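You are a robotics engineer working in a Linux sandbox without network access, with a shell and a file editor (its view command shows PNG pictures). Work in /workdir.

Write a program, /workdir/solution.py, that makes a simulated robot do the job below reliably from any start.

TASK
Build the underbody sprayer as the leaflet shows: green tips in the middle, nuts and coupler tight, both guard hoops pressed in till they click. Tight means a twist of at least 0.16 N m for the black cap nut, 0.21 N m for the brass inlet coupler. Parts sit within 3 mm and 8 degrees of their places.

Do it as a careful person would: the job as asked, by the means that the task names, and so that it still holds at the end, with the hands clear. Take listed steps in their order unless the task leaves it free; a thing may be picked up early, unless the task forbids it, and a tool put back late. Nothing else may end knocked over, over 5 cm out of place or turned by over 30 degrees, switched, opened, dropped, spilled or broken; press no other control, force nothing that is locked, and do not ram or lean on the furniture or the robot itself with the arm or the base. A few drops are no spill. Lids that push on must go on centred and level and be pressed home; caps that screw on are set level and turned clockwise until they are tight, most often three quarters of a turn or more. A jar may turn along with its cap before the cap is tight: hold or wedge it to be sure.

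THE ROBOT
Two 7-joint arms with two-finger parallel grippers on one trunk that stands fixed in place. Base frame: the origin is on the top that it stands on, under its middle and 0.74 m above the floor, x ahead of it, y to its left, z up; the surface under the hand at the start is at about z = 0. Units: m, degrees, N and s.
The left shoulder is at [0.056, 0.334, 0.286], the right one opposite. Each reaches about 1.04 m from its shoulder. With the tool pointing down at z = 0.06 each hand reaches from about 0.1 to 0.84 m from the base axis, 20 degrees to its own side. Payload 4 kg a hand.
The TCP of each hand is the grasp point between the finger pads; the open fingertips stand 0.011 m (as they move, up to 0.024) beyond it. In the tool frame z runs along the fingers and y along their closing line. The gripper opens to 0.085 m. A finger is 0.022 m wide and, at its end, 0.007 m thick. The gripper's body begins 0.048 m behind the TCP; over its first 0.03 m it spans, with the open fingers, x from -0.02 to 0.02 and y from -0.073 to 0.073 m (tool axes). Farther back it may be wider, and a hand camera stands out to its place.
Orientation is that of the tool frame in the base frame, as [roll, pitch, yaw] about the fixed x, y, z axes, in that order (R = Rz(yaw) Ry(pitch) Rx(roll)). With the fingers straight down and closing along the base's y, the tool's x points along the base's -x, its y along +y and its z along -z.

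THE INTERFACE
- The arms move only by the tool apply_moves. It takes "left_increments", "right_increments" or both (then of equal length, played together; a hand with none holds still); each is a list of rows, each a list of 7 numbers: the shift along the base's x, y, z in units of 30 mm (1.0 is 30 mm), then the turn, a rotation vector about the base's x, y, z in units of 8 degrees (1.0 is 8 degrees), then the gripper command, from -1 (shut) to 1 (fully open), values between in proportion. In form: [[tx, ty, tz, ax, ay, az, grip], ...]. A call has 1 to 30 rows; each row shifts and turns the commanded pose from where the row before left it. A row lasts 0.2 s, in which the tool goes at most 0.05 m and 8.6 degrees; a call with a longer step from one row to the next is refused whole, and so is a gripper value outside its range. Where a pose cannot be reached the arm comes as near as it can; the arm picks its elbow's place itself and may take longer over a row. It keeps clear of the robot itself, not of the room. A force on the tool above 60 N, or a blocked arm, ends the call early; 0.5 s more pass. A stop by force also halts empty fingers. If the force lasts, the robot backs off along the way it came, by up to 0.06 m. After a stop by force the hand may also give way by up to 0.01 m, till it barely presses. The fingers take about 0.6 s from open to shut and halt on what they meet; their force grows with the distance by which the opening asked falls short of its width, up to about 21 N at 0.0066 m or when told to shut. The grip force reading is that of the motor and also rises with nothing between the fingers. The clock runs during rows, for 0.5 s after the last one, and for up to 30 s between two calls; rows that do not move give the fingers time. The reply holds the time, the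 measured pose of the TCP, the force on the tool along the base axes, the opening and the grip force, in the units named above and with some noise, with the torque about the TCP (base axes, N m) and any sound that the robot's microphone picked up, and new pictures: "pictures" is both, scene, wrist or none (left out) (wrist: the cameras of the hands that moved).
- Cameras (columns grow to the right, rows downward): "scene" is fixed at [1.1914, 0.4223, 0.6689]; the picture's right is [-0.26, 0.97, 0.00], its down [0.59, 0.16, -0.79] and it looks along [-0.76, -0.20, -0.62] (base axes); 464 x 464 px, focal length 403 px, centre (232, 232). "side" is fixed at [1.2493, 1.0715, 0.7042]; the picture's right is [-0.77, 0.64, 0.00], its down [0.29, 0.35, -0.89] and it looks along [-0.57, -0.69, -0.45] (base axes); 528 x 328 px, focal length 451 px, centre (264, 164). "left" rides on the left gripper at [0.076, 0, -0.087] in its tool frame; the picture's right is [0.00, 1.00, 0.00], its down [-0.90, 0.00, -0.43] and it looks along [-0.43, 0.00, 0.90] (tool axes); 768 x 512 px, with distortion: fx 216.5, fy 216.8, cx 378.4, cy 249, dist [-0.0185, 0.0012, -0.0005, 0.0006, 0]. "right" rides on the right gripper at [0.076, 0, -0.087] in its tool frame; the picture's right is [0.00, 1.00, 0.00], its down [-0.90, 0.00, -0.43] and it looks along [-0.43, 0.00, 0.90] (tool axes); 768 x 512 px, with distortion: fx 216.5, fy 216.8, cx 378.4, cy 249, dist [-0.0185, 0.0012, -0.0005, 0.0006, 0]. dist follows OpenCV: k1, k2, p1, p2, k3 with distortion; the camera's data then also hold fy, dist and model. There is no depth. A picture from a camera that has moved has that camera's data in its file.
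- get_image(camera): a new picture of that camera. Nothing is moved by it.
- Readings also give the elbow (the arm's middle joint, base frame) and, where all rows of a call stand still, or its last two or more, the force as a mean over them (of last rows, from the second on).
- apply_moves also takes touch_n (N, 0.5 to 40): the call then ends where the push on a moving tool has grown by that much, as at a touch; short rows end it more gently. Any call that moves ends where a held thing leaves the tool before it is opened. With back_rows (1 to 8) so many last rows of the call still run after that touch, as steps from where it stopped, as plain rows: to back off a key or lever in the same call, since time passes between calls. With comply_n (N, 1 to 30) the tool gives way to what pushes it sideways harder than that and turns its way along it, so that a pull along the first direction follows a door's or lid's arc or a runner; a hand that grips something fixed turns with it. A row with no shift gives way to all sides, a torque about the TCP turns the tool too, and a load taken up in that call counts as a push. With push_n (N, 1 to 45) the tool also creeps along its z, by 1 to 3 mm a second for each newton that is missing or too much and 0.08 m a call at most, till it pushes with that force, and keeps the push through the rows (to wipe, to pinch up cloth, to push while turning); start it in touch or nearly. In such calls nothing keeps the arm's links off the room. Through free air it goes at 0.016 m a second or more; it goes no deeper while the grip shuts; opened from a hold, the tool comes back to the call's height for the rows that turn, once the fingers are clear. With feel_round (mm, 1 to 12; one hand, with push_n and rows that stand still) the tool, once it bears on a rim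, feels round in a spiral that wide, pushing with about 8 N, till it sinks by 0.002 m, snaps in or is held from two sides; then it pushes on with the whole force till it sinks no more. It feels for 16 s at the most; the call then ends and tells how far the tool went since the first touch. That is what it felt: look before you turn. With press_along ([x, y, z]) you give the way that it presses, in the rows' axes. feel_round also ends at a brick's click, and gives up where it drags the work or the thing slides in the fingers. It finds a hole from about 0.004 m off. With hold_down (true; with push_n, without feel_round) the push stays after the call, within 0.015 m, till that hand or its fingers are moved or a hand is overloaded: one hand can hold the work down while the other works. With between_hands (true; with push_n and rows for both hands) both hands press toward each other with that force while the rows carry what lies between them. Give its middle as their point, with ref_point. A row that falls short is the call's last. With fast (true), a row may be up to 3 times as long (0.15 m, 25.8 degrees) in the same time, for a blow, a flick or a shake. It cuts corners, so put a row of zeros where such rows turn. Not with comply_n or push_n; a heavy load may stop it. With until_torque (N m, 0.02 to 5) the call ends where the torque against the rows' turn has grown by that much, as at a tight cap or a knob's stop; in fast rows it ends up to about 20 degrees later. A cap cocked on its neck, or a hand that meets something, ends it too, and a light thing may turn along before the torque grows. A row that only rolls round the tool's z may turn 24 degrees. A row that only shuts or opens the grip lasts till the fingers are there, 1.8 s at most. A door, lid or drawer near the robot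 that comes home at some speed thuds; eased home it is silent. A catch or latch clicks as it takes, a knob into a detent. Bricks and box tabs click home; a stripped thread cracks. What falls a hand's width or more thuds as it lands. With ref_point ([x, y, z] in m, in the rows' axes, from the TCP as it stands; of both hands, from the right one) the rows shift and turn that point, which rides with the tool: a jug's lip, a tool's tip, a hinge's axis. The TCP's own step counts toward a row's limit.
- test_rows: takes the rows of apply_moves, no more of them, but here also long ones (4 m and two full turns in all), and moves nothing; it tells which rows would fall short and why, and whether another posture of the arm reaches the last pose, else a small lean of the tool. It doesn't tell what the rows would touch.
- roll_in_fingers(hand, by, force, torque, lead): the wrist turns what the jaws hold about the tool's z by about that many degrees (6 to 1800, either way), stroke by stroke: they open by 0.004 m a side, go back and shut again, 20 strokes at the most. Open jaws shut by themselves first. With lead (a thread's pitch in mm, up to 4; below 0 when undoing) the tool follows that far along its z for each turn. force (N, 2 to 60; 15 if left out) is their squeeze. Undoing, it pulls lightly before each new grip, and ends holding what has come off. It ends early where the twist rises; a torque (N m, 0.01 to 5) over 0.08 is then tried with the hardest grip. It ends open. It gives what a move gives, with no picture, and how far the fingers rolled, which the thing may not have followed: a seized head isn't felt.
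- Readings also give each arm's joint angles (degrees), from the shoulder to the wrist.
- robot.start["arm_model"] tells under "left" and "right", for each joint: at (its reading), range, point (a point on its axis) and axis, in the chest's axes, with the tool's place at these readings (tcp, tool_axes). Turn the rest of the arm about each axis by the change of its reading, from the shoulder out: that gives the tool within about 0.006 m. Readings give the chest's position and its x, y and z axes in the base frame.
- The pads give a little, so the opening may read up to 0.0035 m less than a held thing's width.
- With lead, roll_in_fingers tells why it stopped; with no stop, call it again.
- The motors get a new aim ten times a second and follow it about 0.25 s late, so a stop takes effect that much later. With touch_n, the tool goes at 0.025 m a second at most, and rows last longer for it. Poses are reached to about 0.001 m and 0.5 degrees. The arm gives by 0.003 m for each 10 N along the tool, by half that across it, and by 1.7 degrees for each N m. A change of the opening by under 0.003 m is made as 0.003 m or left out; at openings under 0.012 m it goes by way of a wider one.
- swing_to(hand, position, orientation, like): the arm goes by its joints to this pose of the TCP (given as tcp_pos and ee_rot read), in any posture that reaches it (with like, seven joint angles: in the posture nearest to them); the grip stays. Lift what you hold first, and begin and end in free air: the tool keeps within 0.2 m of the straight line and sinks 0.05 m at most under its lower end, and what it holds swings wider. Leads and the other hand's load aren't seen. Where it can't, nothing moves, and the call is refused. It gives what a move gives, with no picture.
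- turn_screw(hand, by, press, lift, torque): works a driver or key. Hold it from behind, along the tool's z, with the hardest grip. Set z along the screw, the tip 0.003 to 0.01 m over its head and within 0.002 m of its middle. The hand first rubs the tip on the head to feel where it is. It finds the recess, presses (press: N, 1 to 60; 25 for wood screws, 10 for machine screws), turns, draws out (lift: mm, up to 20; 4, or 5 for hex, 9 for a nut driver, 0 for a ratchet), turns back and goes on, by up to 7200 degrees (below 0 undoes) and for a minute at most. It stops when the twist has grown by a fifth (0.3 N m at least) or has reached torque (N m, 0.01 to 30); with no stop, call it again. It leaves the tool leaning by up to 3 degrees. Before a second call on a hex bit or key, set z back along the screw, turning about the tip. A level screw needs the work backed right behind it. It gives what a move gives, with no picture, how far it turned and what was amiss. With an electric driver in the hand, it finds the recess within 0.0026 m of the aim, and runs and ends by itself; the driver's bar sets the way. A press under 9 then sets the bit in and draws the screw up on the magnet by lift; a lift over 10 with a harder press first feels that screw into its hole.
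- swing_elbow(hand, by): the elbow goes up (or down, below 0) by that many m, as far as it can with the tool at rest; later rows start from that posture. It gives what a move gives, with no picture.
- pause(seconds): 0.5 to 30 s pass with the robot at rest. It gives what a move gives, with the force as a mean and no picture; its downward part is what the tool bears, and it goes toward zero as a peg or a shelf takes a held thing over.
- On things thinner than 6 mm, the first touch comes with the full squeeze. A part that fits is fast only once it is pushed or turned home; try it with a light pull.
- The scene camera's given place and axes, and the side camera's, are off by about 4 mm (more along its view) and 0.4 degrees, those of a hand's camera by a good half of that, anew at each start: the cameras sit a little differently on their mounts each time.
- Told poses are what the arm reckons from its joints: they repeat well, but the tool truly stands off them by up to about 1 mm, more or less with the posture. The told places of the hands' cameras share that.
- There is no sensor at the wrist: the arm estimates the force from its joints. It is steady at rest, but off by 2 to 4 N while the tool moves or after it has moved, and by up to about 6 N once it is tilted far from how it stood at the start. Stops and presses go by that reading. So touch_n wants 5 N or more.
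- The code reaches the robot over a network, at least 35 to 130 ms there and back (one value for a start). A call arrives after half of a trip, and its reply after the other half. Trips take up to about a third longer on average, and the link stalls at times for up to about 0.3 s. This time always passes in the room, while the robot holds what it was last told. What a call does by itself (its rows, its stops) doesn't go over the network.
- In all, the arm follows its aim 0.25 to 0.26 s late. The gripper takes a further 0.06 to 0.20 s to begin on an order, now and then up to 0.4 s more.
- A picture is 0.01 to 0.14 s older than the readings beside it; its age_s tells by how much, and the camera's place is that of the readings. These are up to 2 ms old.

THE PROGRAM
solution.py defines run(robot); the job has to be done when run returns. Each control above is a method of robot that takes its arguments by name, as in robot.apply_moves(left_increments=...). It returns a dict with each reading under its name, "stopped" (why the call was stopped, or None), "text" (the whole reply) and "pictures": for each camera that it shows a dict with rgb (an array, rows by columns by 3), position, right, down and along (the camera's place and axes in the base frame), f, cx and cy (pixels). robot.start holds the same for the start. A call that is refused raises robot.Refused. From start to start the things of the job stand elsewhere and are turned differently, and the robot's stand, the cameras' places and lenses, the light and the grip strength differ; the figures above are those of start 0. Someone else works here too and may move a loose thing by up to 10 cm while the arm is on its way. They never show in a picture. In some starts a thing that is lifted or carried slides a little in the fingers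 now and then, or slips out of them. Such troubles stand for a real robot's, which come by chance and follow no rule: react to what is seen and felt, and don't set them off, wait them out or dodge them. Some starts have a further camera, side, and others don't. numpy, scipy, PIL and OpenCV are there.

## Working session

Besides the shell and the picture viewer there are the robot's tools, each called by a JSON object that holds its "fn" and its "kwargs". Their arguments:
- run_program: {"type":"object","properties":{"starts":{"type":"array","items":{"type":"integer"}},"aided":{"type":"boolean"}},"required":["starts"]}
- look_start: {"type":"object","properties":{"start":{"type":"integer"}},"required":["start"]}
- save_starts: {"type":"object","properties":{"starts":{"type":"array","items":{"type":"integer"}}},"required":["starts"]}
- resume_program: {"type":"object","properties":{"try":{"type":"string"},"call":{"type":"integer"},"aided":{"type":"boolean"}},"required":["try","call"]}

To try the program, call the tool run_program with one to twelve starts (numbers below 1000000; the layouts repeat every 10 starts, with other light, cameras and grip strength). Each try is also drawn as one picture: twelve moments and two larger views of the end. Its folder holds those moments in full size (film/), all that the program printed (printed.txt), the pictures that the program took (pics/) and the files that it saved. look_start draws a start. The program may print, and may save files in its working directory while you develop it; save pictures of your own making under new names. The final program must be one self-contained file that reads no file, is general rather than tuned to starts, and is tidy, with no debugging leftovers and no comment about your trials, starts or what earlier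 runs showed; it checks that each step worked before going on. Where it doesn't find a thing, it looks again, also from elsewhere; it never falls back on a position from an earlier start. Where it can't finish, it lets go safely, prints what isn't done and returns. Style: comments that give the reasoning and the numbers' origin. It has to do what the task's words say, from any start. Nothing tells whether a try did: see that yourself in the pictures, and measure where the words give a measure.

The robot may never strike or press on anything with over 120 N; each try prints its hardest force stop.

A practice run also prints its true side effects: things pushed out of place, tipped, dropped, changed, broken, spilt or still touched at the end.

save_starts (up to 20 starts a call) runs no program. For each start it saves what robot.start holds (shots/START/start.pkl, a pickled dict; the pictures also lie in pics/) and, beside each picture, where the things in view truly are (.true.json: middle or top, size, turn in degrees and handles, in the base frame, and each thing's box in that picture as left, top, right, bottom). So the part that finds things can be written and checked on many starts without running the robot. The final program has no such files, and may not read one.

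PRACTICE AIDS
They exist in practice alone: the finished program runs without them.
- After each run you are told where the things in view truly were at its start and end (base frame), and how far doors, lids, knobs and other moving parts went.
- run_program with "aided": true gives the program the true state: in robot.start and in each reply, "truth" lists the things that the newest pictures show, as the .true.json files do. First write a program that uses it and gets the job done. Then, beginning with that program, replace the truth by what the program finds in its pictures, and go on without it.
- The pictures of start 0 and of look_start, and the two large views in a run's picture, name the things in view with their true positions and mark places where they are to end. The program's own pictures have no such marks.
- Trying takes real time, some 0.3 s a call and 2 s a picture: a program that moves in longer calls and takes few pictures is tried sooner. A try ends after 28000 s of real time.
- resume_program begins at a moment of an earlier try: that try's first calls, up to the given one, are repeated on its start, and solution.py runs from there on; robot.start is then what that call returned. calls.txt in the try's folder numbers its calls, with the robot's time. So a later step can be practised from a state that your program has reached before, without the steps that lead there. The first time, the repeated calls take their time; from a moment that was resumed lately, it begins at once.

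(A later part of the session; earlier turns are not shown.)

```bash
cd /workdir && cat src/0_head.py src/1_arm.py src/2_view.py src/3_fixtures.py
```

```text
"""Builds the underbody sprayer: strainers, tips, nuts and coupler, guard hoops.

The left arm does all of it and sees through its hand camera. Every part is looked at from
straight above just before it is taken, every seat just before and after it is filled.
Lengths are in metres and angles in degrees; tables of sizes are in millimetres.
"""
from dataclasses import dataclass, replace
from functools import lru_cache
from itertools import product

import cv2
import numpy as np
from scipy.ndimage import center_of_mass, map_coordinates
from scipy.optimize import least_squares
from scipy.spatial.transform import Rotation

MM = 0.001
UP = np.array([0.0, 0.0, 1.0])


class Trouble(Exception):
    """A step did not work; the message says how."""


def wrap(angle):
    return (angle + 180) % 360 - 180


def heading(yaw):
    return np.array([np.cos(np.radians(yaw)), np.sin(np.radians(yaw)), 0.0])


def azimuth(vector):
    return np.degrees(np.arctan2(vector[1], vector[0]))


def unit(vector):
    return vector / np.linalg.norm(vector)


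def apart(a, b):
    """Distance as seen from above."""
    return np.hypot(a[0] - b[0], a[1] - b[1])


def ramp(value, zero, one):
    return np.clip((value - zero) / (one - zero), 0, 1)


def placed(points, place):
    """Points of a thing that stands on the table at place = (x, y, yaw)."""
    ahead, left = heading(place[2]), heading(place[2] + 90)
    return np.asarray(points, float) @ np.array([ahead, left, UP]) + [place[0], place[1], 0]


def circle(axis=UP, count=24):
    """Unit vectors all round an axis."""
    a = unit(np.cross(axis, [0.6, 0.8, 0] if abs(axis[2]) > 0.7 else UP))
    turn = np.linspace(0, 2 * np.pi, count, endpoint=False)[:, None]
    return np.cos(turn) * a + np.sin(turn) * np.cross(axis, a)


def rot(yaw, tilt=0.0, roll=0.0):
    """Tool axes. Yaw points to the camera's side; with tilt > 0 the fingers lean that way."""
    return Rotation.from_euler('xyz', [180 + roll, -tilt, yaw], degrees=True).as_matrix()



# ---------------------------------------------------------------- the arm
# A pose is (x, y, z, yaw, tilt, roll) of the TCP; see rot().

SHOULDER = np.array([0.062, 0.335, 0.286])     # this and the links' lengths: from the arm's model
UPPER_ARM, FOREARM, HAND = 0.421, 0.314, 0.3095
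NEAREST, FARTHEST = 0.26, 0.715                # shoulder to wrist, short of the elbow's stops
CAMERA = np.array([0.076, 0.0, -0.087])
OPEN = 0.085


def make_pose(position, axes):
    roll, pitch, yaw = Rotation.from_matrix(axes).as_euler('xyz', degrees=True)
    return np.r_[position, yaw, -pitch, wrap(roll - 180)]


def raised(pose, by):
    return pose + np.r_[by * UP, 0, 0, 0]


def bearing(point):
    return azimuth(point[:3] - SHOULDER)


def wrist_and_elbow(pose):
    """The two joints' places, with the elbow as high as it goes."""
    wrist = pose[:3] - HAND * rot(*pose[3:])[:, 2]
    span, way = np.linalg.norm(wrist - SHOULDER), unit(wrist - SHOULDER)
    along = (UPPER_ARM ** 2 - FOREARM ** 2 + span ** 2) / (2 * span)
    out = np.sqrt(max(UPPER_ARM ** 2 - along ** 2, 0))
    return wrist, SHOULDER + along * way + out * unit(UP - way * way[2])


def reachable(pose):
    """Keeps some 10 degrees from the stops of the wrist's bend, and 50 from those of its roll."""
    wrist, elbow = wrist_and_elbow(pose)
    bend = np.degrees(np.arccos(np.clip(unit(wrist - elbow) @ rot(*pose[3:])[:, 2], -1, 1)))
    return (NEAREST <= np.linalg.norm(wrist - SHOULDER) <= FARTHEST and 12 < bend < 108
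            and apart(wrist, SHOULDER) > 0.11
            and abs(pose[3] - bearing(wrist)) <= 122 and abs(pose[3]) < 172)


def within_reach(pose):
    """The pose, drawn in if it is too far and raised if it is too near the shoulder."""
    pose = pose.copy()
    span = wrist_and_elbow(pose)[0] - SHOULDER
    level = np.hypot(span[0], span[1])
    if np.linalg.norm(span) > FARTHEST + 0.01:
        pose[:2] -= span[:2] * (1 - np.sqrt((FARTHEST + 0.01) ** 2 - span[2] ** 2) / level)
    elif np.linalg.norm(span) < NEAREST:
        pose[2] += np.sqrt(NEAREST ** 2 - level ** 2) - span[2]
    return pose


def finger_reach(opening):
    """How far the fingertips stand beyond the TCP; they swing on links of 57 mm."""
    return 0.024 - 0.057 * (1 - np.sqrt(1 - ((opening / 2 - 0.005) / 0.057) ** 2))


@lru_cache
def hand_balls(opening, width):
    """The hand as balls (x, y, z, radius) in the tool's frame, while it shuts down to `width`."""
    half, tip = opening / 2 / MM, finger_reach(width) / MM
    balls = [(x, side * y, tip - back, 0) for side in (-1, 1) for back in (0, 6, 14, 24)
             for y in np.linspace(width / 2 / MM, half + 7 + back / 6, 4)
             for x in (-11, -5.5, 0, 5.5, 11)]
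    balls += [(0, side * (half + y), z, radius) for side in (-1, 1)
              for y, z, radius in ((6, -10, 12), (12, -26, 15), (14, -44, 17), (10, -66, 22))]
    balls += [(0, y, -72, 26) for y in (-20, 0, 20)]
    balls += [(0, 0, z, 46) for z in range(-110, -320, -40)]
    balls += [(76, y, -97, 27) for y in (-8, 8)] + [(62, y, -165, 30) for y in (-25, 25)]
    return np.array(balls) * MM


class Arm:
    """The left arm."""

    def __init__(self, robot):
        self.robot, self.reply, self.opening = robot, robot.start, OPEN
        self.aim = self.pose   # rows add to the commanded pose, so that is kept track of
        self.clicked = False

    @property
    def pose(self):
        roll, pitch, yaw = self.reply['left_ee_rot']
        return np.r_[self.reply['left_tcp_pos'], yaw, -pitch, wrap(roll - 180)]

    @property
    def width(self):
        return self.reply['left_grip_width']

    @property
    def twist(self):
        return self.reply['left_moment'][2]

    @property
    def wound_up(self):
        """Turns of the hand creep into shoulder and forearm, until one of them meets its stop."""
        joints = np.abs(self.reply['left_joint angles'])
        return joints[0] > 110 or joints[2] > 40 or joints[4] > 60

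    def get_ready(self):
        """Lifts both hands over the leaflet, parks the right one and takes a roomy posture."""
        rows = {f'{hand}_increments': [[0, 0, (0.4 - self.reply[f'{hand}_tcp_pos'][2]) / 0.18,
                                        0, 0, 0, 1]] * 6 for hand in ('left', 'right')}
        self.robot.apply_moves(**rows)
        self.robot.swing_to(hand='right', position=[0.32, -0.234, 0.396],
                            orientation=[180, 0, 155], like=[20, -5, 0, 95, 0, 90, 135])
        self.unwind()

    def unwind(self):
        """Elbow up, camera outward, and every joint far from its stops."""
        self.reply = self.robot.swing_to(hand='left', position=[0.35, 0.22, 0.33],
                                         orientation=[180, 0, 0], like=[20, 2, 0, 102, 0, 76, -20])
        self.aim = self.pose

    def follow(self, poses, **options):
        """Goes through the poses, one to a row; returns why that was stopped, or None."""
        rows = []
        for a, b in zip([self.aim, *poses], poses):
            turn = Rotation.from_matrix(rot(*b[3:]) @ rot(*a[3:]).T).as_rotvec(degrees=True)
            rows.append(np.r_[(b - a)[:3] / 0.03, turn / 8, 2 * self.opening / OPEN - 1].tolist())
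        for first in range(0, len(rows), 30):
            self.reply = self.robot.apply_moves(left_increments=rows[first:first + 30], **options)
            self.clicked |= any(line.startswith('heard') and ('snap' in line or 'click' in line)
                                for line in self.reply['text'].splitlines())
            if self.reply['stopped']:
                break
        self.aim = self.pose if self.reply['stopped'] or 'push_n' in options else poses[-1]
        return self.reply['stopped']

    def move(self, *goals, step=0.045, rest=0, **options):
        """Goes straight from pose to pose, with a still row at each corner."""
        poses = []
        for start, goal in zip((self.aim, *goals), goals):
            count = max(np.linalg.norm((goal - start)[:3]) / step,
                        np.linalg.norm((goal - start)[3:]) / 7.5)
            poses += [*np.linspace(start, goal, int(count) + 2)[1:], goal]
        return self.follow(poses[:-1] + [goals[-1]] * rest, **options)

    def go(self, *goals, **options):
        """A move through free air, which has to arrive."""
        stopped = self.move(*goals, **options)
        error = self.pose - goals[-1]
        if stopped or np.linalg.norm(error[:3]) > 0.008 or np.linalg.norm(error[3:]) > 4:
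            self.aim = self.pose
            raise Trouble(f'a move ended early ({stopped or "out of reach"})')
        self.aim = self.aim + error / 3   # evens out what a stop left unknown, but not the scatter

    def grip(self, opening):
        self.opening = opening
        return self.follow([self.aim])

    def take_hold(self, kind, width):
        self.grip(0)
        if not -0.0035 < self.width - width < 0.003:   # the pads give a little
            raise Trouble(f'the fingers missed the {kind.name}')

    def picture(self):
        return self.robot.get_image(camera='left')['pictures']['left']

# ---------------------------------------------------------------- pictures

WOOD = np.array([0.16, -0.28])   # log(red/green), log(blue/green) of the top under neutral light


class View:
    """One picture of the hand camera, with its geometry and its colour masks."""

    def __init__(self, picture, mount, pose, opening):
        self.picture, self.masks = picture, {}
        axes = np.array([picture['right'], picture['down'], picture['along']]).T
        self.told_axes = Rotation.from_matrix(axes).as_matrix()
        self.aim(mount)

        # The gripper hides the foot of the picture, all but the gap between its fingers.
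        self.free = np.pad(np.ones(np.subtract(picture['rgb'].shape[:2], 6), np.uint8), 3)
        self.free[352:, 150:610] = 0
        half, tip = opening / 2, finger_reach(opening) + MM
        for side in -1, 1:
            finger = [(x, side * (half + y), tip - back) for x, y, back
                      in product((-0.0115, 0.0115), (-0.0005, 0.009), (0, 0.04))]
            pixels = self.project(pose[:3] + np.array(finger) @ rot(*pose[3:]).T)
            links = np.array([(215, 335), (390, 440), (390, 512), (90, 512)]) * [side, 1] + [380, 0]
            self.hide(np.vstack([pixels, links]))

        # The wooden top fills much of every picture, so it sets white balance and exposure.
        rgb = cv2.GaussianBlur(picture['rgb'].astype(np.float32), (0, 0), 0.6)
        red, green, blue = cv2.split(rgb + 8)
        u, v = np.log(red / green), np.log(blue / green)
        wood = (abs(u - 0.25) < 0.19) & (abs(v + 0.45) < 0.27) & (green > 80) & (red < 255)
        if wood.sum() < 3000:
            wood = np.ones_like(wood)
        self.u = u - np.median(u[wood]) + WOOD[0]
        self.v = v - np.median(v[wood]) + WOOD[1]
        self.light = (red + green + blue) / (3 * np.median(green[wood]))
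        self.glare = picture['rgb'][..., 0] > 236

    def hide(self, pixels):
        corners = np.clip(pixels, -1e4, 1e4).round().astype(np.int32)
        cv2.fillConvexPoly(self.free, cv2.convexHull(corners), 0)

    def aim(self, mount, shift=np.zeros(3)):
        """Corrects the told place by the mount's error (mm and mrad, in the camera's axes)."""
        self.axes = self.told_axes @ Rotation.from_rotvec(mount[3:] / 1000).as_matrix()
        self.eye = self.picture['position'] + self.told_axes @ mount[:3] * MM + shift

    def project(self, points):
        lens = self.picture
        k1, k2, p1, p2, k3 = lens['dist']
        local = (points - self.eye) @ self.axes
        depth = np.maximum(local[..., 2], 0.001)
        x, y = local[..., 0] / depth, local[..., 1] / depth
        r2 = np.minimum(x * x + y * y, 6)
        bend = 1 + r2 * (k1 + r2 * (k2 + r2 * k3))
        column = x * bend + 2 * p1 * x * y + p2 * (r2 + 2 * x * x)
        row = y * bend + 2 * p2 * x * y + p1 * (r2 + 2 * y * y)
        return np.stack([lens['f'] * column + lens['cx'], lens['fy'] * row + lens['cy']], -1)

    def sample(self, image, pixels):
        return map_coordinates(image, [pixels[..., 1], pixels[..., 0]], order=1, output=float)

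    def sees(self, points):
        return self.sample(self.free, self.project(points)) > 0.99

    def shows(self, point):
        return self.sees(point + 0.015 * circle(count=6)).all()

    def mask(self, colour):
        """How far each pixel has the colour, 0 to 1; each ramp lies between it and the wood."""
        if colour not in self.masks:
            u, v, light = self.u, self.v, self.light
            grey = lambda: ramp(np.hypot(u, v), 0.24, 0.12)
            rules = {
                'blue': lambda: ramp(v, 0.08, 0.36),
                'red': lambda: ramp(u + 0.8 * v, 0.15, 0.55),
                'green': lambda: ramp(np.minimum(-u, -2 * v), 0.08, 0.45),
                'yellow': lambda: ramp(-v - 1.2 * u, 0.18, 0.45) * ramp(u, -0.25, -0.1),
                'brass': lambda: ramp(-v - 1.2 * u, 0.14, 0.3) * ramp(u, -0.25, -0.1),
                'orange': self.orangeness,
                'black': self.blackness,
                'grey': lambda: grey() * ramp(light, 0.4, 0.6),
                'wood': lambda: (ramp(np.hypot(u - WOOD[0], (v - WOOD[1]) * 0.7), 0.13, 0.09)
                                 * ramp(light, 0.4, 0.55)),
                'light': lambda: light,
            }
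            self.masks[colour] = rules[colour]().astype(np.float32)
        return self.masks[colour]

    def orangeness(self):
        """In bright light a hoop's top washes out, so warm glare beside orange counts too."""
        orange = ramp(self.u, 0.22, 0.42) * ramp(-self.v, 0.2, 0.35) * ramp(self.light, 0.35, 0.5)
        pale = np.maximum(ramp(self.u, 0.19, 0.26) * ramp(self.light, 0.9, 1.05),
                          ramp(self.u, 0.08, 0.16) * self.glare)
        return np.maximum(orange, pale * (cv2.dilate(orange, np.ones((17, 17))) > 0.25))

    def blackness(self):
        """A nut's top shines half as bright as the tray round it, but unlike wood has no hue."""
        around = cv2.morphologyEx(self.light, cv2.MORPH_CLOSE, np.ones((101, 101), np.uint8))
        light = self.light / np.clip(around, 0.75, 1.3)
        return np.maximum(ramp(light, 0.75, 0.6) * ramp(np.hypot(self.u, self.v), 0.24, 0.14),
                          ramp(light, 0.45, 0.3))


# Maps of the table have square cells and cover what the arm can reach.
CELL = 0.003
MAP_X, MAP_Y = np.arange(-0.2, 1.0, CELL), np.arange(-0.4, 0.6, CELL)
MAP = np.stack(np.meshgrid(MAP_X, MAP_Y, indexing='ij'), -1)


def read_map(level, points):
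    cells = [(points[..., 0] - MAP_X[0]) / CELL, (points[..., 1] - MAP_Y[0]) / CELL]
    return map_coordinates(level, np.reshape(cells, (2, -1)), order=1,
                           output=float).reshape(points.shape[:-1])


def level_map(views, colour, height):
    """The views' masks laid on one level: only things at that height coincide in all of them."""
    points = np.dstack([MAP, np.full(MAP.shape[:2], height)])
    total, weights = 0, 1e-6
    for view in views:
        pixels = view.project(points).astype(np.float32)
        weight = (cv2.remap(view.free, pixels, None, cv2.INTER_NEAREST)
                  / ((points - view.eye) ** 2).sum(-1) ** 2)   # near views count more
        total = total + weight * cv2.remap(view.mask(colour), pixels, None, cv2.INTER_LINEAR)
        weights = weights + weight
    return (total / weights).astype(np.float32)


# ---------------------------------------------------------------- bar, tray, leaflet and table

# Each has its own frame on the table; the sizes are measured in the hand camera's pictures.
PORTS = [(-132, -12), (-46, -12), (46, -12), (132, -12), (0, 46)]   # the last is the inlet
PORT_TOP, SOCKET_TOP, FOOT_X, SOCKET_Y = 78, 44, 178, 45
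BORE, BORE_FROM_ABOVE = 7.95, 8.45   # where a port's rim turns bright, seen from aside and above
SOCKETS = [(x, y) for x in (-FOOT_X, FOOT_X) for y in (-SOCKET_Y, SOCKET_Y)]
TRAY_HALF, TRAY_FLOOR, RIM_TOP = (90, 135), 4, 12   # inside the rim
STRAINER_RINGS = [(58, y) for y in (-104, -52, 0, 52, 104)]
TIP_RINGS = [(2, y) for y in (-52, 0, 52, 104)]


def ring_edge(x, y, z, radius):
    """An edge is a list of rows: point, normal toward its bright side, 1 if a wall is below."""
    normals = circle(count=20)
    return np.c_[(radius * normals + [x, y, z]) * MM, normals, np.zeros(20)]


def box_edge(half, z, wall):
    rows = []
    for axis, sign in (0, 1), (0, -1), (1, 1), (1, -1):
        normal, side = sign * np.eye(3)[axis], np.eye(3)[1 - axis]
        for along in np.linspace(-0.85, 0.85, int(half[1 - axis] / 6) + 4) * half[1 - axis]:
            rows.append([*(normal * half[axis] + side * along + z * UP) * MM, *normal, wall])
    return np.array(rows)


def round_box(half, count=5):
    steps = np.linspace(-0.8, 0.8, count)
    return ([(sign * half[0], t * half[1]) for sign in (-1, 1) for t in steps]
            + [(t * half[0], sign * half[1]) for sign in (-1, 1) for t in steps])


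# Patterns list colour, height, weight and points; edges serve for the fine fit.
BAR_PATTERN = [
    ('black', 30, 1, [(x, y) for x in (-FOOT_X, FOOT_X) for y in (-58, -40, 12, 35, 58)]),
    ('grey', 50, 1, [(x, -12) for x in (-105, -75, -15, 15, 75, 105)] + [(0, 10), (0, 22)] * 2),
    ('brass', 70, 0.3, PORTS),
    ('wood', 0, 1, [(x, y) for x in (-120, -70, 70, 120) for y in (-55, 35)] + [(0, -55)] * 3),
]
FOOT_EDGES = np.vstack([ring_edge(0, y, SOCKET_TOP - 0.7, 5.85) for y in (-SOCKET_Y, SOCKET_Y)]
                       + [box_edge((12.8, 65.7), 30, 1)])
FEET_EDGES = np.vstack([FOOT_EDGES + x * MM * np.eye(7)[0] for x in (-FOOT_X, FOOT_X)])
TRAY_PATTERN = [('wood', 0, 1, round_box((100, 145))), ('wood', 0, -1, round_box((88, 133))),
                ('grey', 4, 0.5, round_box((30, 110)))]
TRAY_EDGES = np.vstack([box_edge(TRAY_HALF, RIM_TOP, 0)]
                       + [ring_edge(x, y, 15.6, 7.75) for x, y in STRAINER_RINGS]
                       + [ring_edge(x, y, 11.3, 4.3) for x, y in TIP_RINGS])
# The leaflet's frame is at the middle of its front edge; it leans back by half of its height.
LEAFLET_HALF, LEAFLET_TOP = 213, 270
LEAFLET_PATTERN = [
    ('grey', 0, 1, [(x, 9) for x in range(-200, 201, 50)]),
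    ('grey', 100, 0.5, [(x, 50) for x in range(-200, 201, 50)]),
    ('wood', 0, 1, [(x, -9) for x in range(-200, 201, 50)] + [(-224, 6), (224, 6)] * 2),
]


def matches(views, pattern, yaws):
    """Maps of how well a pattern agrees with the pictures at each cell, and at which yaw."""
    border = 80
    maps = [np.pad(weight * level_map(views, colour, height * MM), border)
            for colour, height, weight, _ in pattern]
    maps = [cv2.GaussianBlur(level, (0, 0), 1) for level in maps]
    best, best_yaw = np.full(MAP.shape[:2], -np.inf), np.zeros(MAP.shape[:2])
    for yaw in yaws:
        total = np.zeros(MAP.shape[:2], np.float32)
        for level, (*_, points) in zip(maps, pattern):
            shifts = placed(np.pad(points, ((0, 0), (0, 1))) * MM, (0, 0, yaw))[:, :2]
            for i, j in np.round(shifts / CELL).astype(int) + border:
                total += level[i:i + len(MAP_X), j:j + len(MAP_Y)]
        best_yaw[total > best] = yaw
        best = np.maximum(best, total)
    return best / sum(max(weight, 0) * len(points) for _, _, weight, points in pattern), best_yaw


def search(views, pattern, allowed=True):
    """The place (x, y, yaw) where a pattern agrees best."""
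    score, yaw = matches(views, pattern, range(-180, 180, 2))
    cell = np.unravel_index((score * allowed).argmax(), score.shape)
    return np.r_[MAP[cell], yaw[cell]]


def trace(view, edges, place, reach):
    """Looks for the steepest rise in brightness within `reach` pixels across each edge point."""
    points, normals = placed(edges[:, :3], place), placed(edges[:, 3:6], (0, 0, place[2]))
    pixels = view.project(points)
    across = (view.project(points + np.cross(UP, normals) * 1e-4) - pixels)[:, ::-1] * [1, -1]
    across *= np.sign(((view.project(points + normals * 1e-4) - pixels) * across).sum(1))[:, None]
    across /= np.linalg.norm(across, axis=1)[:, None] + 1e-12
    rays = points - view.eye
    distance = np.linalg.norm(rays, axis=1)
    usable = (view.sees(points) & (distance < 0.42) & (rays[:, 2] < -0.55 * distance)
              & ((edges[:, 6] == 0) | ((rays * normals).sum(1) > 0.03 * distance)))
    steps = np.arange(-reach - 1, reach + 1.1, 0.25)
    line = view.sample(view.light, pixels[:, None] + steps[:, None] * across[:, None])
    rise = line[:, 4:] - line[:, :-4]
    near_peak = np.clip(rise.argmax(1), 2, rise.shape[1] - 3)[:, None] + np.arange(-2, 3)
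    weight = np.maximum(np.take_along_axis(rise, near_peak, 1), 0) ** 2 + 1e-12
    offset = (weight * steps[2:-2][near_peak]).sum(1) / weight.sum(1)
    found = usable & (rise.max(1) > 0.045)
    return edges[found, :3], (pixels + offset[:, None] * across)[found], across[found], usable.sum()


def fit_edges(views, edges, place, mount=(), reaches=(6, 4, 2.5, 1.5)):
    """Refines a place and, if a guess for it is given, the camera's mount as well.

    Returns the place, the mount and the share of the edges that lie where they should.
    """
    def aim(values):
        for view, shift in zip(views, values[9:].reshape(-1, 3)):
            view.aim(values[3:9], shift * MM)

    def misfit(values):
        aim(values)
        errors = []
        for view, (points, pixels, across, _) in zip(views, traces):
            seen = view.project(placed(points, values[:3] * scale))
            errors.append(((seen - pixels) * across).sum(1) / 0.5)
        # What is known beforehand holds the rest: the mount is off by about 2.5 mm and 4 mrad,
        # each told pose by 0.4 mm.
        return np.concatenate(errors + [(values - known) / spread])

    scale = np.array([MM, MM, 1])
    cameras = [2.5] * 3 + [4] * 3 + [0.4] * 3 * len(views) if len(mount) else []
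    spread = np.array([30, 30, 10] + cameras)
    known = np.r_[place / scale, np.zeros(len(spread) - 3)]
    values = np.r_[known[:3], mount, known[9:]]
    for reach in reaches:
        aim(values)
        traces = [trace(view, edges, values[:3] * scale, reach) for view in views]
        values = least_squares(misfit, values, loss='soft_l1', max_nfev=12, x_scale='jac').x
    close = (abs(misfit(values)[:-len(values)]) < 1.2).sum()
    return values[:3] * scale, values[3:9], close / max(sum(t[3] for t in traces), 1)


def best_fit(views, edges, place, turns=(0,), mounts=((),)):
    """An edge is only found from nearby, so several guesses round the place are refined."""
    return max((fit_edges(views, edges, place + [x * MM, y * MM, turn], mount)
                for x, y, turn, mount in product((0, -3, 3), (0, -3, 3), turns, mounts)),
               key=lambda fit: fit[2])


def find_top(views):
    """A map of the table's top, and one of how far the bare wood reaches round each cell."""
    wood = (level_map(views, 'wood', 0) > 0.4).astype(np.uint8)
    wood = cv2.morphologyEx(wood, cv2.MORPH_OPEN, np.ones((3, 3), np.uint8))
    _, labels, stats, _ = cv2.connectedComponentsWithStats(wood)
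    wood &= stats[labels, cv2.CC_STAT_AREA] > 500
    top = np.zeros_like(wood)
    cv2.fillConvexPoly(top, cv2.convexHull(cv2.findNonZero(wood)), 1)
    return top, cv2.distanceTransform(wood, cv2.DIST_L2, 5) * CELL


def in_tray(points, tray, margin=0.0):
    local = (points[..., :2] - tray[:2]) @ np.array([heading(tray[2]), heading(tray[2] + 90)]).T[:2]
    return (abs(local) < np.array(TRAY_HALF) * MM + margin).all(-1)
```

```bash
cd /workdir && cat src/4_parts.py src/5_bench.py
```

```text
# ---------------------------------------------------------------- the loose parts

class Kind:
    """A sort of part. Its shape is a list of cone pieces: end, end, radius, radius, is it steel.

    The part's own z runs from its base to its top as it sits on the bar, and `middle` is the
    height of the middle of its coloured pieces. `rests` are the tilts at which it can lie still.
    """

    def __init__(self, family, colour, pieces, middle, rests):
        self.family, self.colour, self.rests, self.middle = family, colour, rests, middle * MM
        self.name = f'{colour} {family}'
        self.ends = np.array([[a, b] for a, b, *_ in pieces]) * MM
        self.radii = np.array([piece[2:4] for piece in pieces]) * MM
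        self.steel = [piece[4] for piece in pieces]
        self.rims = np.array([np.vstack([end + radius * circle(unit(ends[1] - ends[0]))
                                         for end, radius in zip(ends, radii)])
                              for ends, radii in zip(self.ends, self.radii)])
        self.size = np.linalg.norm(self.rims - self.middle * UP, axis=-1).max()


def turned(*steps):
    return [(s0 * UP, s1 * UP, r0, r1, steel) for s0, s1, r0, r1, steel in steps]


def hoop_pieces():
    """A rod of 10 mm, bent twice; the legs stand 90 mm apart along the hoop's y."""
    bend = [(0, 27 + 18 * np.cos(a), 75 + 18 * np.sin(a)) for a in np.radians([0, 30, 60, 90])]
    half = np.array([(0, 45, 0)] + bend)
    path = np.vstack([half, half[::-1] * [1, -1, 1]])
    return [(a, b, 5, 5, False) for a, b in zip(path, path[1:])]


STRAINER = turned((0, 24, 6.75, 6.75, True), (24, 31, 9.3, 9.3, False))
TIP = turned((0, 6, 3.25, 3.25, False), (6, 8.5, 9.3, 9.3, False),
             (8.5, 20, 6.25, 6.25, False), (20, 22, 6.25, 4.5, False), (22, 22.2, 2.6, 2.6, True))
RED, BLUE = (Kind('strainer', colour, STRAINER, 27.5, (0, 83, 180)) for colour in ('red', 'blue'))
GREEN, YELLOW = (Kind('tip', colour, TIP, 11, (0, 42, 105, 180)) for colour in ('green', 'yellow'))
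NUT = Kind('nut', 'black', turned((0, 25, 16, 16, False)), 12.5, (0, 90))
COUPLER = Kind('coupler', 'brass', turned((0, 25, 16, 16, False), (25, 38, 7, 7, True),
                                          (38, 52, 5.5, 5.5, True)), 12.5, (0, 90, 109))
HOOP = Kind('hoop', 'orange', hoop_pieces(), 70, (0,))
HOOP_PATTERN = [('orange', 97, 1, [(0, y) for y in (-26, -13, 0, 13, 26)]),
                ('orange', 75, 1, [(0, -45), (0, 45)]), ('orange', 45, 1, [(0, -45), (0, 45)])]


@dataclass(eq=False)
class Part:
    """A part in the room; its top leans by `tilt` toward `yaw`."""
    kind: Kind
    middle: np.ndarray
    yaw: float = 0.0
    tilt: float = 0.0
    score: float = 0.0

    @property
    def frame(self):
        ahead = heading(self.yaw)
        cos, sin = np.cos(np.radians(self.tilt)), np.sin(np.radians(self.tilt))
        return np.array([cos * ahead - sin * UP, np.cross(UP, ahead), sin * ahead + cos * UP])

    @property
    def upright(self):
        return self.tilt == 0

    def carry(self, points):
        return (points - self.kind.middle * UP) @ self.frame + self.middle

    def at(self, height):
        return self.carry(height * UP)

    def resting(self, floor):
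        lowest = self.carry(self.kind.rims)[..., 2].min()
        return replace(self, middle=self.middle + (floor - lowest) * UP)

    def rods(self):
        ends = self.carry(self.kind.ends).reshape(-1, 6)
        return np.c_[ends, self.kind.radii.max(1)]


class Patch:
    """What a view shows round a point, laid on the level through that point."""
    FINE = 4   # outlines are drawn this much finer than the cells, to place them between pixels

    def __init__(self, view, kind, centre, top):
        self.eye, self.centre = view.eye, centre
        self.cell = max(0.0008, kind.size / 55)
        self.count = int((1.25 * kind.size + 0.012) / self.cell) * 2 + 1
        steps = (np.arange(self.count) - self.count // 2) * self.cell
        points = centre + np.stack([*np.meshgrid(steps, steps), np.zeros((self.count,) * 2)], -1)
        pixels = view.project(points)
        self.known = view.sample(view.free, pixels)
        if kind is NUT:   # the floor beyond the table's edge is as dark as a nut
            behind = self.eye + (points - self.eye) * self.eye[2] / (self.eye[2] - centre[2])
            self.known *= read_map(top, behind) > 0.99
        colour = view.sample(view.mask(kind.colour), pixels)

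        # Steel has no colour of its own; it only differs from what it lies on.
        looks = np.stack([view.sample(layer, pixels) for layer in (view.u, view.v, view.light)], -1)
        ground = np.median(looks[self.known >= np.median(self.known)], 0)
        steel = ramp(np.linalg.norm((looks - ground) * [1.5, 1.5, 1], axis=-1), 0.12, 0.3)
        steel *= ramp(np.hypot(looks[..., 0], looks[..., 1]), 0.4, 0.25) * (1 - colour)
        self.seen = np.dstack([colour, steel])

    def draw(self, part):
        rays = part.carry(part.kind.rims) - self.eye
        flat = self.eye + rays * (self.centre[2] - self.eye[2]) / np.minimum(rays[..., 2:], -MM)
        cells = (flat - self.centre)[..., :2] / self.cell + self.count / 2
        corners = np.clip((cells * self.FINE - 0.5) * 16, -1e6, 1e6).round().astype(np.int32)
        canvas = np.zeros((self.count * self.FINE,) * 2 + (2,), np.uint8)
        for i in np.argsort(-np.linalg.norm(rays.mean(1), axis=1)):
            paint = (0, 255) if part.kind.steel[i] else (255, 0)
            cv2.fillConvexPoly(canvas, cv2.convexHull(corners[i]), paint, shift=4)
        return cv2.resize(canvas, (self.count,) * 2, interpolation=cv2.INTER_AREA) / 255

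    def drawn_to_colour(self, part):
        """The part, shifted so that its colour lies in the mean where that colour is seen."""
        drawn = self.draw(part)[..., 0] + 1e-9
        seen = self.seen[..., 0] * self.round(drawn, 0.008) + 1e-9
        shift = np.subtract(center_of_mass(seen), center_of_mass(drawn * self.known + 1e-9))
        return replace(part, middle=part.middle + np.r_[shift[::-1], 0] * self.cell)

    def round(self, drawn, margin):
        return self.known * cv2.dilate(drawn, np.ones((2 * round(margin / self.cell) + 1,) * 2))

    def misfit(self, part):
        return ((self.draw(part) - self.seen) * self.known[..., None] * [1, 0.6]).ravel()

    def overlap(self, part):
        """The areas of 'both' and 'either' for drawn and seen colour, up to 4 mm round the part."""
        drawn, seen = self.draw(part)[..., 0], self.seen[..., 0]
        near = self.round(drawn, 0.004)
        return (np.minimum(drawn, seen) * near).sum(), (np.maximum(drawn, seen) * near).sum()


def agreement(part, patches):
    both, either = np.sum([patch.overlap(part) for patch in patches], 0)
    return both / (either + 10)


def fit_part(part, patches, floor, propped=False):
    """Moves a part till its outline fits best; returns the remaining misfit and the part.

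    For a part that is propped on a ring or a rim, tilt and height are free as well.
    """
    def shifted(by):
        x, y, yaw, tilt, lift = np.pad(by, (0, 5 - len(by)))
        moved = replace(part, middle=part.middle + [x * MM, y * MM, 0],
                        yaw=part.yaw + yaw * turn, tilt=part.tilt + tilt * turn)
        return moved.resting(floor + lift * MM)

    def misfit(by):
        return np.concatenate([patch.misfit(shifted(by)) for patch in patches] + [stiff * by])

    turn = np.degrees(MM / part.kind.size)   # a step moves the outline by about a millimetre
    free = 5 if propped else 3 if 0 < part.tilt < 180 or part.kind is HOOP else 2
    stiff = np.array([0, 0, 0, 0.7, 1.5])[:free]
    by, errors = np.zeros(free), misfit(np.zeros(free))
    for probe in 2, 2, 1, 1, 0.5, 0.5, 0.3:
        slopes = np.array([misfit(by + probe * way) - misfit(by - probe * way)
                           for way in np.eye(free)]) / (2 * probe)
        step = -np.linalg.solve(slopes @ slopes.T + 0.1 * np.eye(free), slopes @ errors)
        # Where outlines barely overlap the step comes out short, so longer ones are tried too.
        tries = [(by + length * step, misfit(by + length * step)) for length in (0.5, 1, 2, 4)]
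        by, errors = min(tries + [(by, errors)], key=lambda pair: pair[1] @ pair[1])
    found = shifted(by)
    found.score = agreement(found, patches)
    return errors @ errors, found


def centred(part, view):
    """Shadows blur a standing nut's colour, so it is placed by the edges of its top."""
    if part.kind is NUT and part.upright:
        top = part.at(0.025)
        edges = np.vstack([ring_edge(0, 0, top[2] / MM, radius) for radius in (7, 16)])
        part.middle[:2] = fit_edges([view], edges, np.r_[top[:2], 0], reaches=(3, 2, 1.5))[0][:2]
    return part


def best_views(views, point, count):
    """The nearest views that have the point well in the picture."""
    clear = [view for view in views if view.shows(point)]
    return sorted(clear, key=lambda view: np.linalg.norm(view.eye - point))[:count]


def identify(seen, views, top, floor, may_lean):
    """Tries all the ways in which a part could rest so as to show its colour where it was seen."""
    kind, point = seen.kind, seen.middle
    patches = [Patch(view, kind, point, top) for view in views]
    ray = point - views[0].eye
    fits = []
    for tilt in kind.rests:
        guesses = []
        for yaw in seen.yaw + np.arange(0, 360, 30 if 0 < tilt < 180 else 360):
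            guess = Part(kind, point, yaw, tilt).resting(floor)
            guess.middle = point + ray * (guess.middle[2] - point[2]) / ray[2]
            guess = patches[0].drawn_to_colour(guess)
            guesses.append((sum((patch.misfit(guess) ** 2).sum() for patch in patches), guess))
        for _, guess in sorted(guesses, key=lambda pair: pair[0])[:2]:
            # The more ways there are to fit by chance, the better a fit has to be.
            misfit, part = fit_part(guess, patches, floor)
            fits.append((misfit * (1.1 if tilt else 1), part))
            if 0 < tilt < 180 and may_lean:
                misfit, part = fit_part(part, patches, floor, propped=True)
                if abs(part.tilt - tilt) < 28 and part.tilt > 20:
                    fits.append((1.35 * misfit, part))
    return min(fits, key=lambda pair: pair[0])[1]


def sightings(kind, views, top):
    """Guesses for parts where the views agree on their colour, the clearest first."""
    if kind is HOOP:
        maps = [(*matches(views, HOOP_PATTERN, range(0, 180, 4)), 0.074)]
    else:
        blur = 2.5 if kind in (NUT, COUPLER) else 1.2
        maps = [(cv2.GaussianBlur(level_map(views, kind.colour, z), (0, 0), blur), 0 * top, z)
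                for z in ((0.03, 0.01) if kind.family == 'strainer' else (0.016,))]
    # The trunk is as black as a nut, and hides the table behind it.
    ahead = (cv2.erode(top, np.ones((5, 5))) > 0) & (MAP[..., 0] > -0.08)
    ahead &= np.hypot(np.maximum(MAP[..., 0], 0), MAP[..., 1]) > 0.08
    found = []
    for level, yaws, z in maps:
        level = level + 1e-4 * (MAP[..., 0] + MAP[..., 1] / 7).astype(np.float32)   # breaks ties
        peaks = (level == cv2.dilate(level, np.ones((7, 7)))) & (level > 0.35) & ahead
        found += [Part(kind, np.r_[xy, z], float(yaw), 0, value)
                  for xy, yaw, value in zip(MAP[peaks], yaws[peaks], level[peaks])]
    return sorted(found, key=lambda part: -part.score)


def gaps(points, rods):
    """The distance of each point to each rod (rows of end, end and radius)."""
    starts, spans = rods[:, :3], rods[:, 3:6] - rods[:, :3]
    lengths = np.linalg.norm(spans, axis=1)
    ways = spans / lengths[:, None]
    along = points @ ways.T - (starts * ways).sum(1)
    square = (points ** 2).sum(1)[:, None] - 2 * points @ starts.T + (starts ** 2).sum(1)
    beside = np.sqrt(np.maximum(square - along ** 2, 0)) - rods[:, 6]
    beyond = np.maximum(-along, along - lengths)
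    return np.where((beside > 0) & (beyond > 0), np.hypot(beside, beyond),
                    np.maximum(beside, beyond))


# ---------------------------------------------------------------- what is where

@dataclass(eq=False)
class Seat:
    """A place on the bar. A part's base meets it at `entry`, sinks to `rest` and ends at `home`."""
    kind: Kind
    spot: tuple
    entry: float
    rest: float
    home: float
    under: 'Seat' = None
    filled: bool = False   # the part is in it
    done: bool = False     # and has been seen there, screwed tight or clicked home
    turned: float = 0.0    # how far a cap has been screwed
    failures: int = 0      # of screwing or pressing
    doubted: bool = False  # a close view did not show the seat clearly


def leaflet_steps():
    """The leaflet's steps 2 to 5. The heights were felt with the parts in the fingers."""
    strainers = [Seat(kind, spot, PORT_TOP * MM, 0.0555, 0.0555)
                 for kind, spot in zip([BLUE] * 4 + [RED], PORTS)]
    tips = [Seat(kind, under.spot, 0.0865, 0.0805, 0.0805, under)
            for kind, under in zip([YELLOW, GREEN, GREEN, YELLOW], strainers)]
    caps = [Seat(NUT, under.spot, 0.1025, 0.074, 0.0685, under) for under in tips]
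    caps.append(Seat(COUPLER, PORTS[4], 0.0865, 0.071, 0.065, strainers[4]))
    hoops = [Seat(HOOP, (x, 0), SOCKET_TOP * MM, 0.032, 0.030) for x in (-FOOT_X, FOOT_X)]
    return [strainers, tips, caps, hoops]


def posts(spots, height, radius):
    return [(x, y, 0, x, y, height, radius) for x, y in spots]


# Whatever is in the hand's way is a set of rods: end, end and radius.
BAR_RODS = ([(-165, -12, 38, 165, -12, 38, 17), (0, 0, 38, 0, 60, 38, 17)]
            + [(x, -66, 17, x, 66, 17, 17) for x in (-FOOT_X, FOOT_X)]
            + posts(SOCKETS, SOCKET_TOP, 11.5) + posts(PORTS, 66, 15) + posts(PORTS, PORT_TOP, 11))
RIM = [(91.3, 136.3), (-91.3, 136.3), (-91.3, -136.3), (91.3, -136.3)]
TRAY_RODS = ([(*a, z, *b, z, 1.6) for a, b in zip(RIM, RIM[1:] + RIM) for z in (3, 7, 10.6)]
             + posts(STRAINER_RINGS, 16, 10.3) + posts(TIP_RINGS, 11.5, 6.3))
LEAFLET_RODS = [(-LEAFLET_HALF - 5, z / 2 + 12, z, LEAFLET_HALF + 5, z / 2 + 12, z, 17)
                for z in range(10, LEAFLET_TOP, 25)]
TRUNK_RODS = posts([(0, 0)], 700, 30) + posts([(0, 0)], 120, 65) + posts([(60, 330)], 340, 52)


def placed_rods(rods, place):
    rods = np.array(rods) * MM
    return np.c_[placed(rods[:, :3], place), placed(rods[:, 3:6], place), rods[:, 6]]


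class Bench:
    """What the robot knows of the things on the table."""

    def __init__(self):
        self.steps = leaflet_steps()
        self.seats = sum(self.steps, [])
        self.bar = self.tray = self.leaflet = self.top = self.room = None
        self.loose = []

    def open_seats(self):
        """What is left of the leaflet's first unfinished step."""
        left = [[seat for seat in step if not seat.done and seat.failures < 3]
                for step in self.steps]
        return next(filter(None, left), [])

    def read_fixtures(self, views):
        """Finds them roughly, which is enough to move about and to aim the next views."""
        self.bar = search(views, BAR_PATTERN)
        self.tray = search(views, TRAY_PATTERN)
        self.read_leaflet(views)

    def read_leaflet(self, views):
        """The tray's long sides look much like the leaflet's foot, so they are left out."""
        self.leaflet = search(views, LEAFLET_PATTERN, ~in_tray(MAP, self.tray, 0.04))

    def read_parts(self, views, kinds):
        if self.top is None:   # only the first survey takes in the whole leaflet
            self.read_leaflet(views)
        self.top, self.room = find_top(views)
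        self.loose = []
        for kind in kinds:
            wanted = sum(seat.kind is kind and not seat.filled for seat in self.seats)
            for seen in sightings(kind, views, self.top)[:4 * wanted + 12]:
                if self.count(kind) == wanted:
                    break
                near = best_views(views, seen.middle, 3)
                if near and not self.known(seen):
                    part = self.identify(seen, near)
                    if part.score > (0.55 if len(near) > 1 else 0.7) and not self.known(part):
                        self.loose.append(part)

    def missing(self):
        """Whether the step at hand needs more parts of some kind than are known."""
        kinds = [seat.kind for seat in self.open_seats() if not seat.filled]
        return any(kinds.count(kind) > self.count(kind) for kind in kinds)

    def count(self, kind):
        return sum(part.kind is kind for part in self.loose)

    def identify(self, seen, views):
        room = gaps(seen.middle[None], self.rods(without=[seen])).min() - seen.kind.size
        return identify(seen, views, self.top, self.ground(seen), may_lean=room < 0.003)

    def bar_edges(self):
        bare = [seat.spot for seat in self.steps[0] if not seat.filled]
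        return np.vstack([FEET_EDGES] + [ring_edge(x, y, PORT_TOP, BORE) for x, y in bare])

    def refresh(self, target, view):
        """Refits a part from straight above, and the tray and the standing parts round it."""
        if in_tray(target.middle, self.tray, 0.04):
            tray, _, share = fit_edges([view], TRAY_EDGES, self.tray, reaches=(3, 1.5))
            if share < 0.15:
                raise Trouble('the tray is not where it was')
            self.tray = tray
        for part in self.loose:
            near = part.upright and apart(part.middle, target.middle) < 0.06
            if part is target or (near and part.kind is not HOOP and view.shows(part.middle)):
                patch = Patch(view, part.kind, part.middle, self.top)
                _, found = fit_part(part, [patch], self.ground(part))
                if found.score > 0.45 and part.upright:
                    part.middle, part.yaw = found.middle, found.yaw
                elif found.score < (0.45 if part is target else 0.2):
                    raise Trouble(f'the {part.kind.name} is not where it was')
        centred(target, view)

    def locate(self, seat, view):
        """The part as it is to sit, placed by what a view shows of the seat itself."""
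        part = self.mounted(seat)
        if seat.under:
            under = self.see_mounted(seat.under, view)
            if not under:
                seat.under.done = False
                raise Trouble(f'the {seat.under.kind.name} is not where it was')
            # A cap has to meet the port, in which what lies under it has a millimetre of play.
            trust = 0.5 if seat.kind in (NUT, COUPLER) else 1
            part.middle[:2] += trust * (under.middle - part.middle)[:2]
            return part
        surveyed = np.r_[part.middle[:2], part.yaw]
        if seat.kind is HOOP:
            place, _, share = fit_edges([view], FOOT_EDGES, surveyed)
        else:   # a bore's edge can be faint; this view and the survey are each good to 0.5 mm
            bore = ring_edge(0, 0, PORT_TOP, BORE_FROM_ABOVE)
            place, _, share = fit_edges([view], bore, surveyed, reaches=(2, 1.5))
            place = (place + surveyed) / 2
        if share > 0.3:
            part.middle[:2], part.yaw = place[:2], place[2]
        elif not seat.doubted:   # once a new survey has found the bar, that is gone by
            seat.doubted = True
            raise Trouble(f'the seat for the {seat.kind.name} is not clearly seen')
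        return part

    def see_mounted(self, seat, view):
        """The part in its seat, or None if it is not seen there."""
        part = self.mounted(seat)
        _, found = fit_part(part, [Patch(view, seat.kind, part.middle, self.top)], part.at(0)[2])
        if found.score > 0.4 and apart(found.middle, part.middle) < 0.006:
            return centred(found, view)
        return None

    def known(self, part):
        """Whether the part would lie in something that is known already."""
        point, room = (part.at(0.093), 0.02) if part.kind is HOOP else (part.middle, 0.002)
        return gaps(point[None], self.rods(tray=False)).min() < room

    def floor(self, points):
        return TRAY_FLOOR * MM * in_tray(points, self.tray)

    def ground(self, part):
        """What a part rests on; the floor of the hoops' holder is as thick as the tray's."""
        if part.kind is HOOP:
            return TRAY_FLOOR * MM * (read_map(self.room, part.middle) < 0.006)
        return self.floor(part.middle)

    def mounted(self, seat):
        """The part as it sits in its seat."""
        base = seat.home if seat.done else seat.rest
        middle = placed([*np.multiply(seat.spot, MM), base + seat.kind.middle], self.bar)
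        return Part(seat.kind, middle, self.bar[2])

    def rods(self, without=(), tray=True):
        parts = [part for part in self.loose if part not in without]
        parts += [self.mounted(seat) for seat in self.seats if seat.filled and seat not in without]
        return np.vstack([placed_rods(BAR_RODS, self.bar), placed_rods(TRUNK_RODS, (0, 0, 0)),
                          placed_rods(LEAFLET_RODS, self.leaflet)]
                         + [placed_rods(TRAY_RODS, self.tray)] * tray
                         + [part.rods() for part in parts])

    def clearances(self, pose, balls, rods):
        """How near the hand and the forearm come to each rod, and to the surface under them."""
        wrist, elbow = wrist_and_elbow(pose)
        points = np.vstack([pose[:3] + balls[:, :3] @ rot(*pose[3:]).T,
                            np.linspace(wrist, elbow, 5)])
        room = np.c_[gaps(points, rods), points[:, 2] - self.floor(points) + MM]
        return (room - np.r_[balls[:, 3], [0.05] * 5][:, None]).min(0)

    def clearance(self, pose, balls, rods):
        return self.clearances(pose, balls, rods).min()

    def route(self, start, goal, balls):
        """The lowest clear way: straight, or up, across and down.

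        It keeps 18 mm from everything, but for those things that are nearer at one of its ends.
        A hand that leans far would pass through the forearm's line as it turns, and flip the
        wrist over; so it comes upright for a large turn.
        """
        rods, best = self.rods(), (-np.inf,)
        ends = np.minimum(*(self.clearances(end, balls, rods) for end in (start, goal)))
        wanted = np.minimum(ends - 0.2 * abs(ends), 0.018)
        for height in 0, 0.13, 0.17, 0.21, 0.26, 0.32, 0.4:
            way = []
            for end in start, goal:
                corner = raised(end, max(height - end[2], 0))
                if abs(start[3] - goal[3]) > 45 and np.hypot(*end[4:]) > 16:
                    corner[4:] = 0
                if abs(corner - end).max() > 0.005:
                    way.append(within_reach(corner))
            way = [start, *way, goal]
            spare = min((self.clearances(pose, balls, rods) - wanted).min()
                        for a, b in zip(way, way[1:])
                        for pose in np.linspace(a, b, int(np.linalg.norm(
                            (b - a) * [1, 1, 1, 0.002, 0.004, 0.004]) / 0.015) + 2))
            if spare >= 0:
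                return way[1:]
            best = max(best, (spare, -height, way[1:]))
        return best[2]
```

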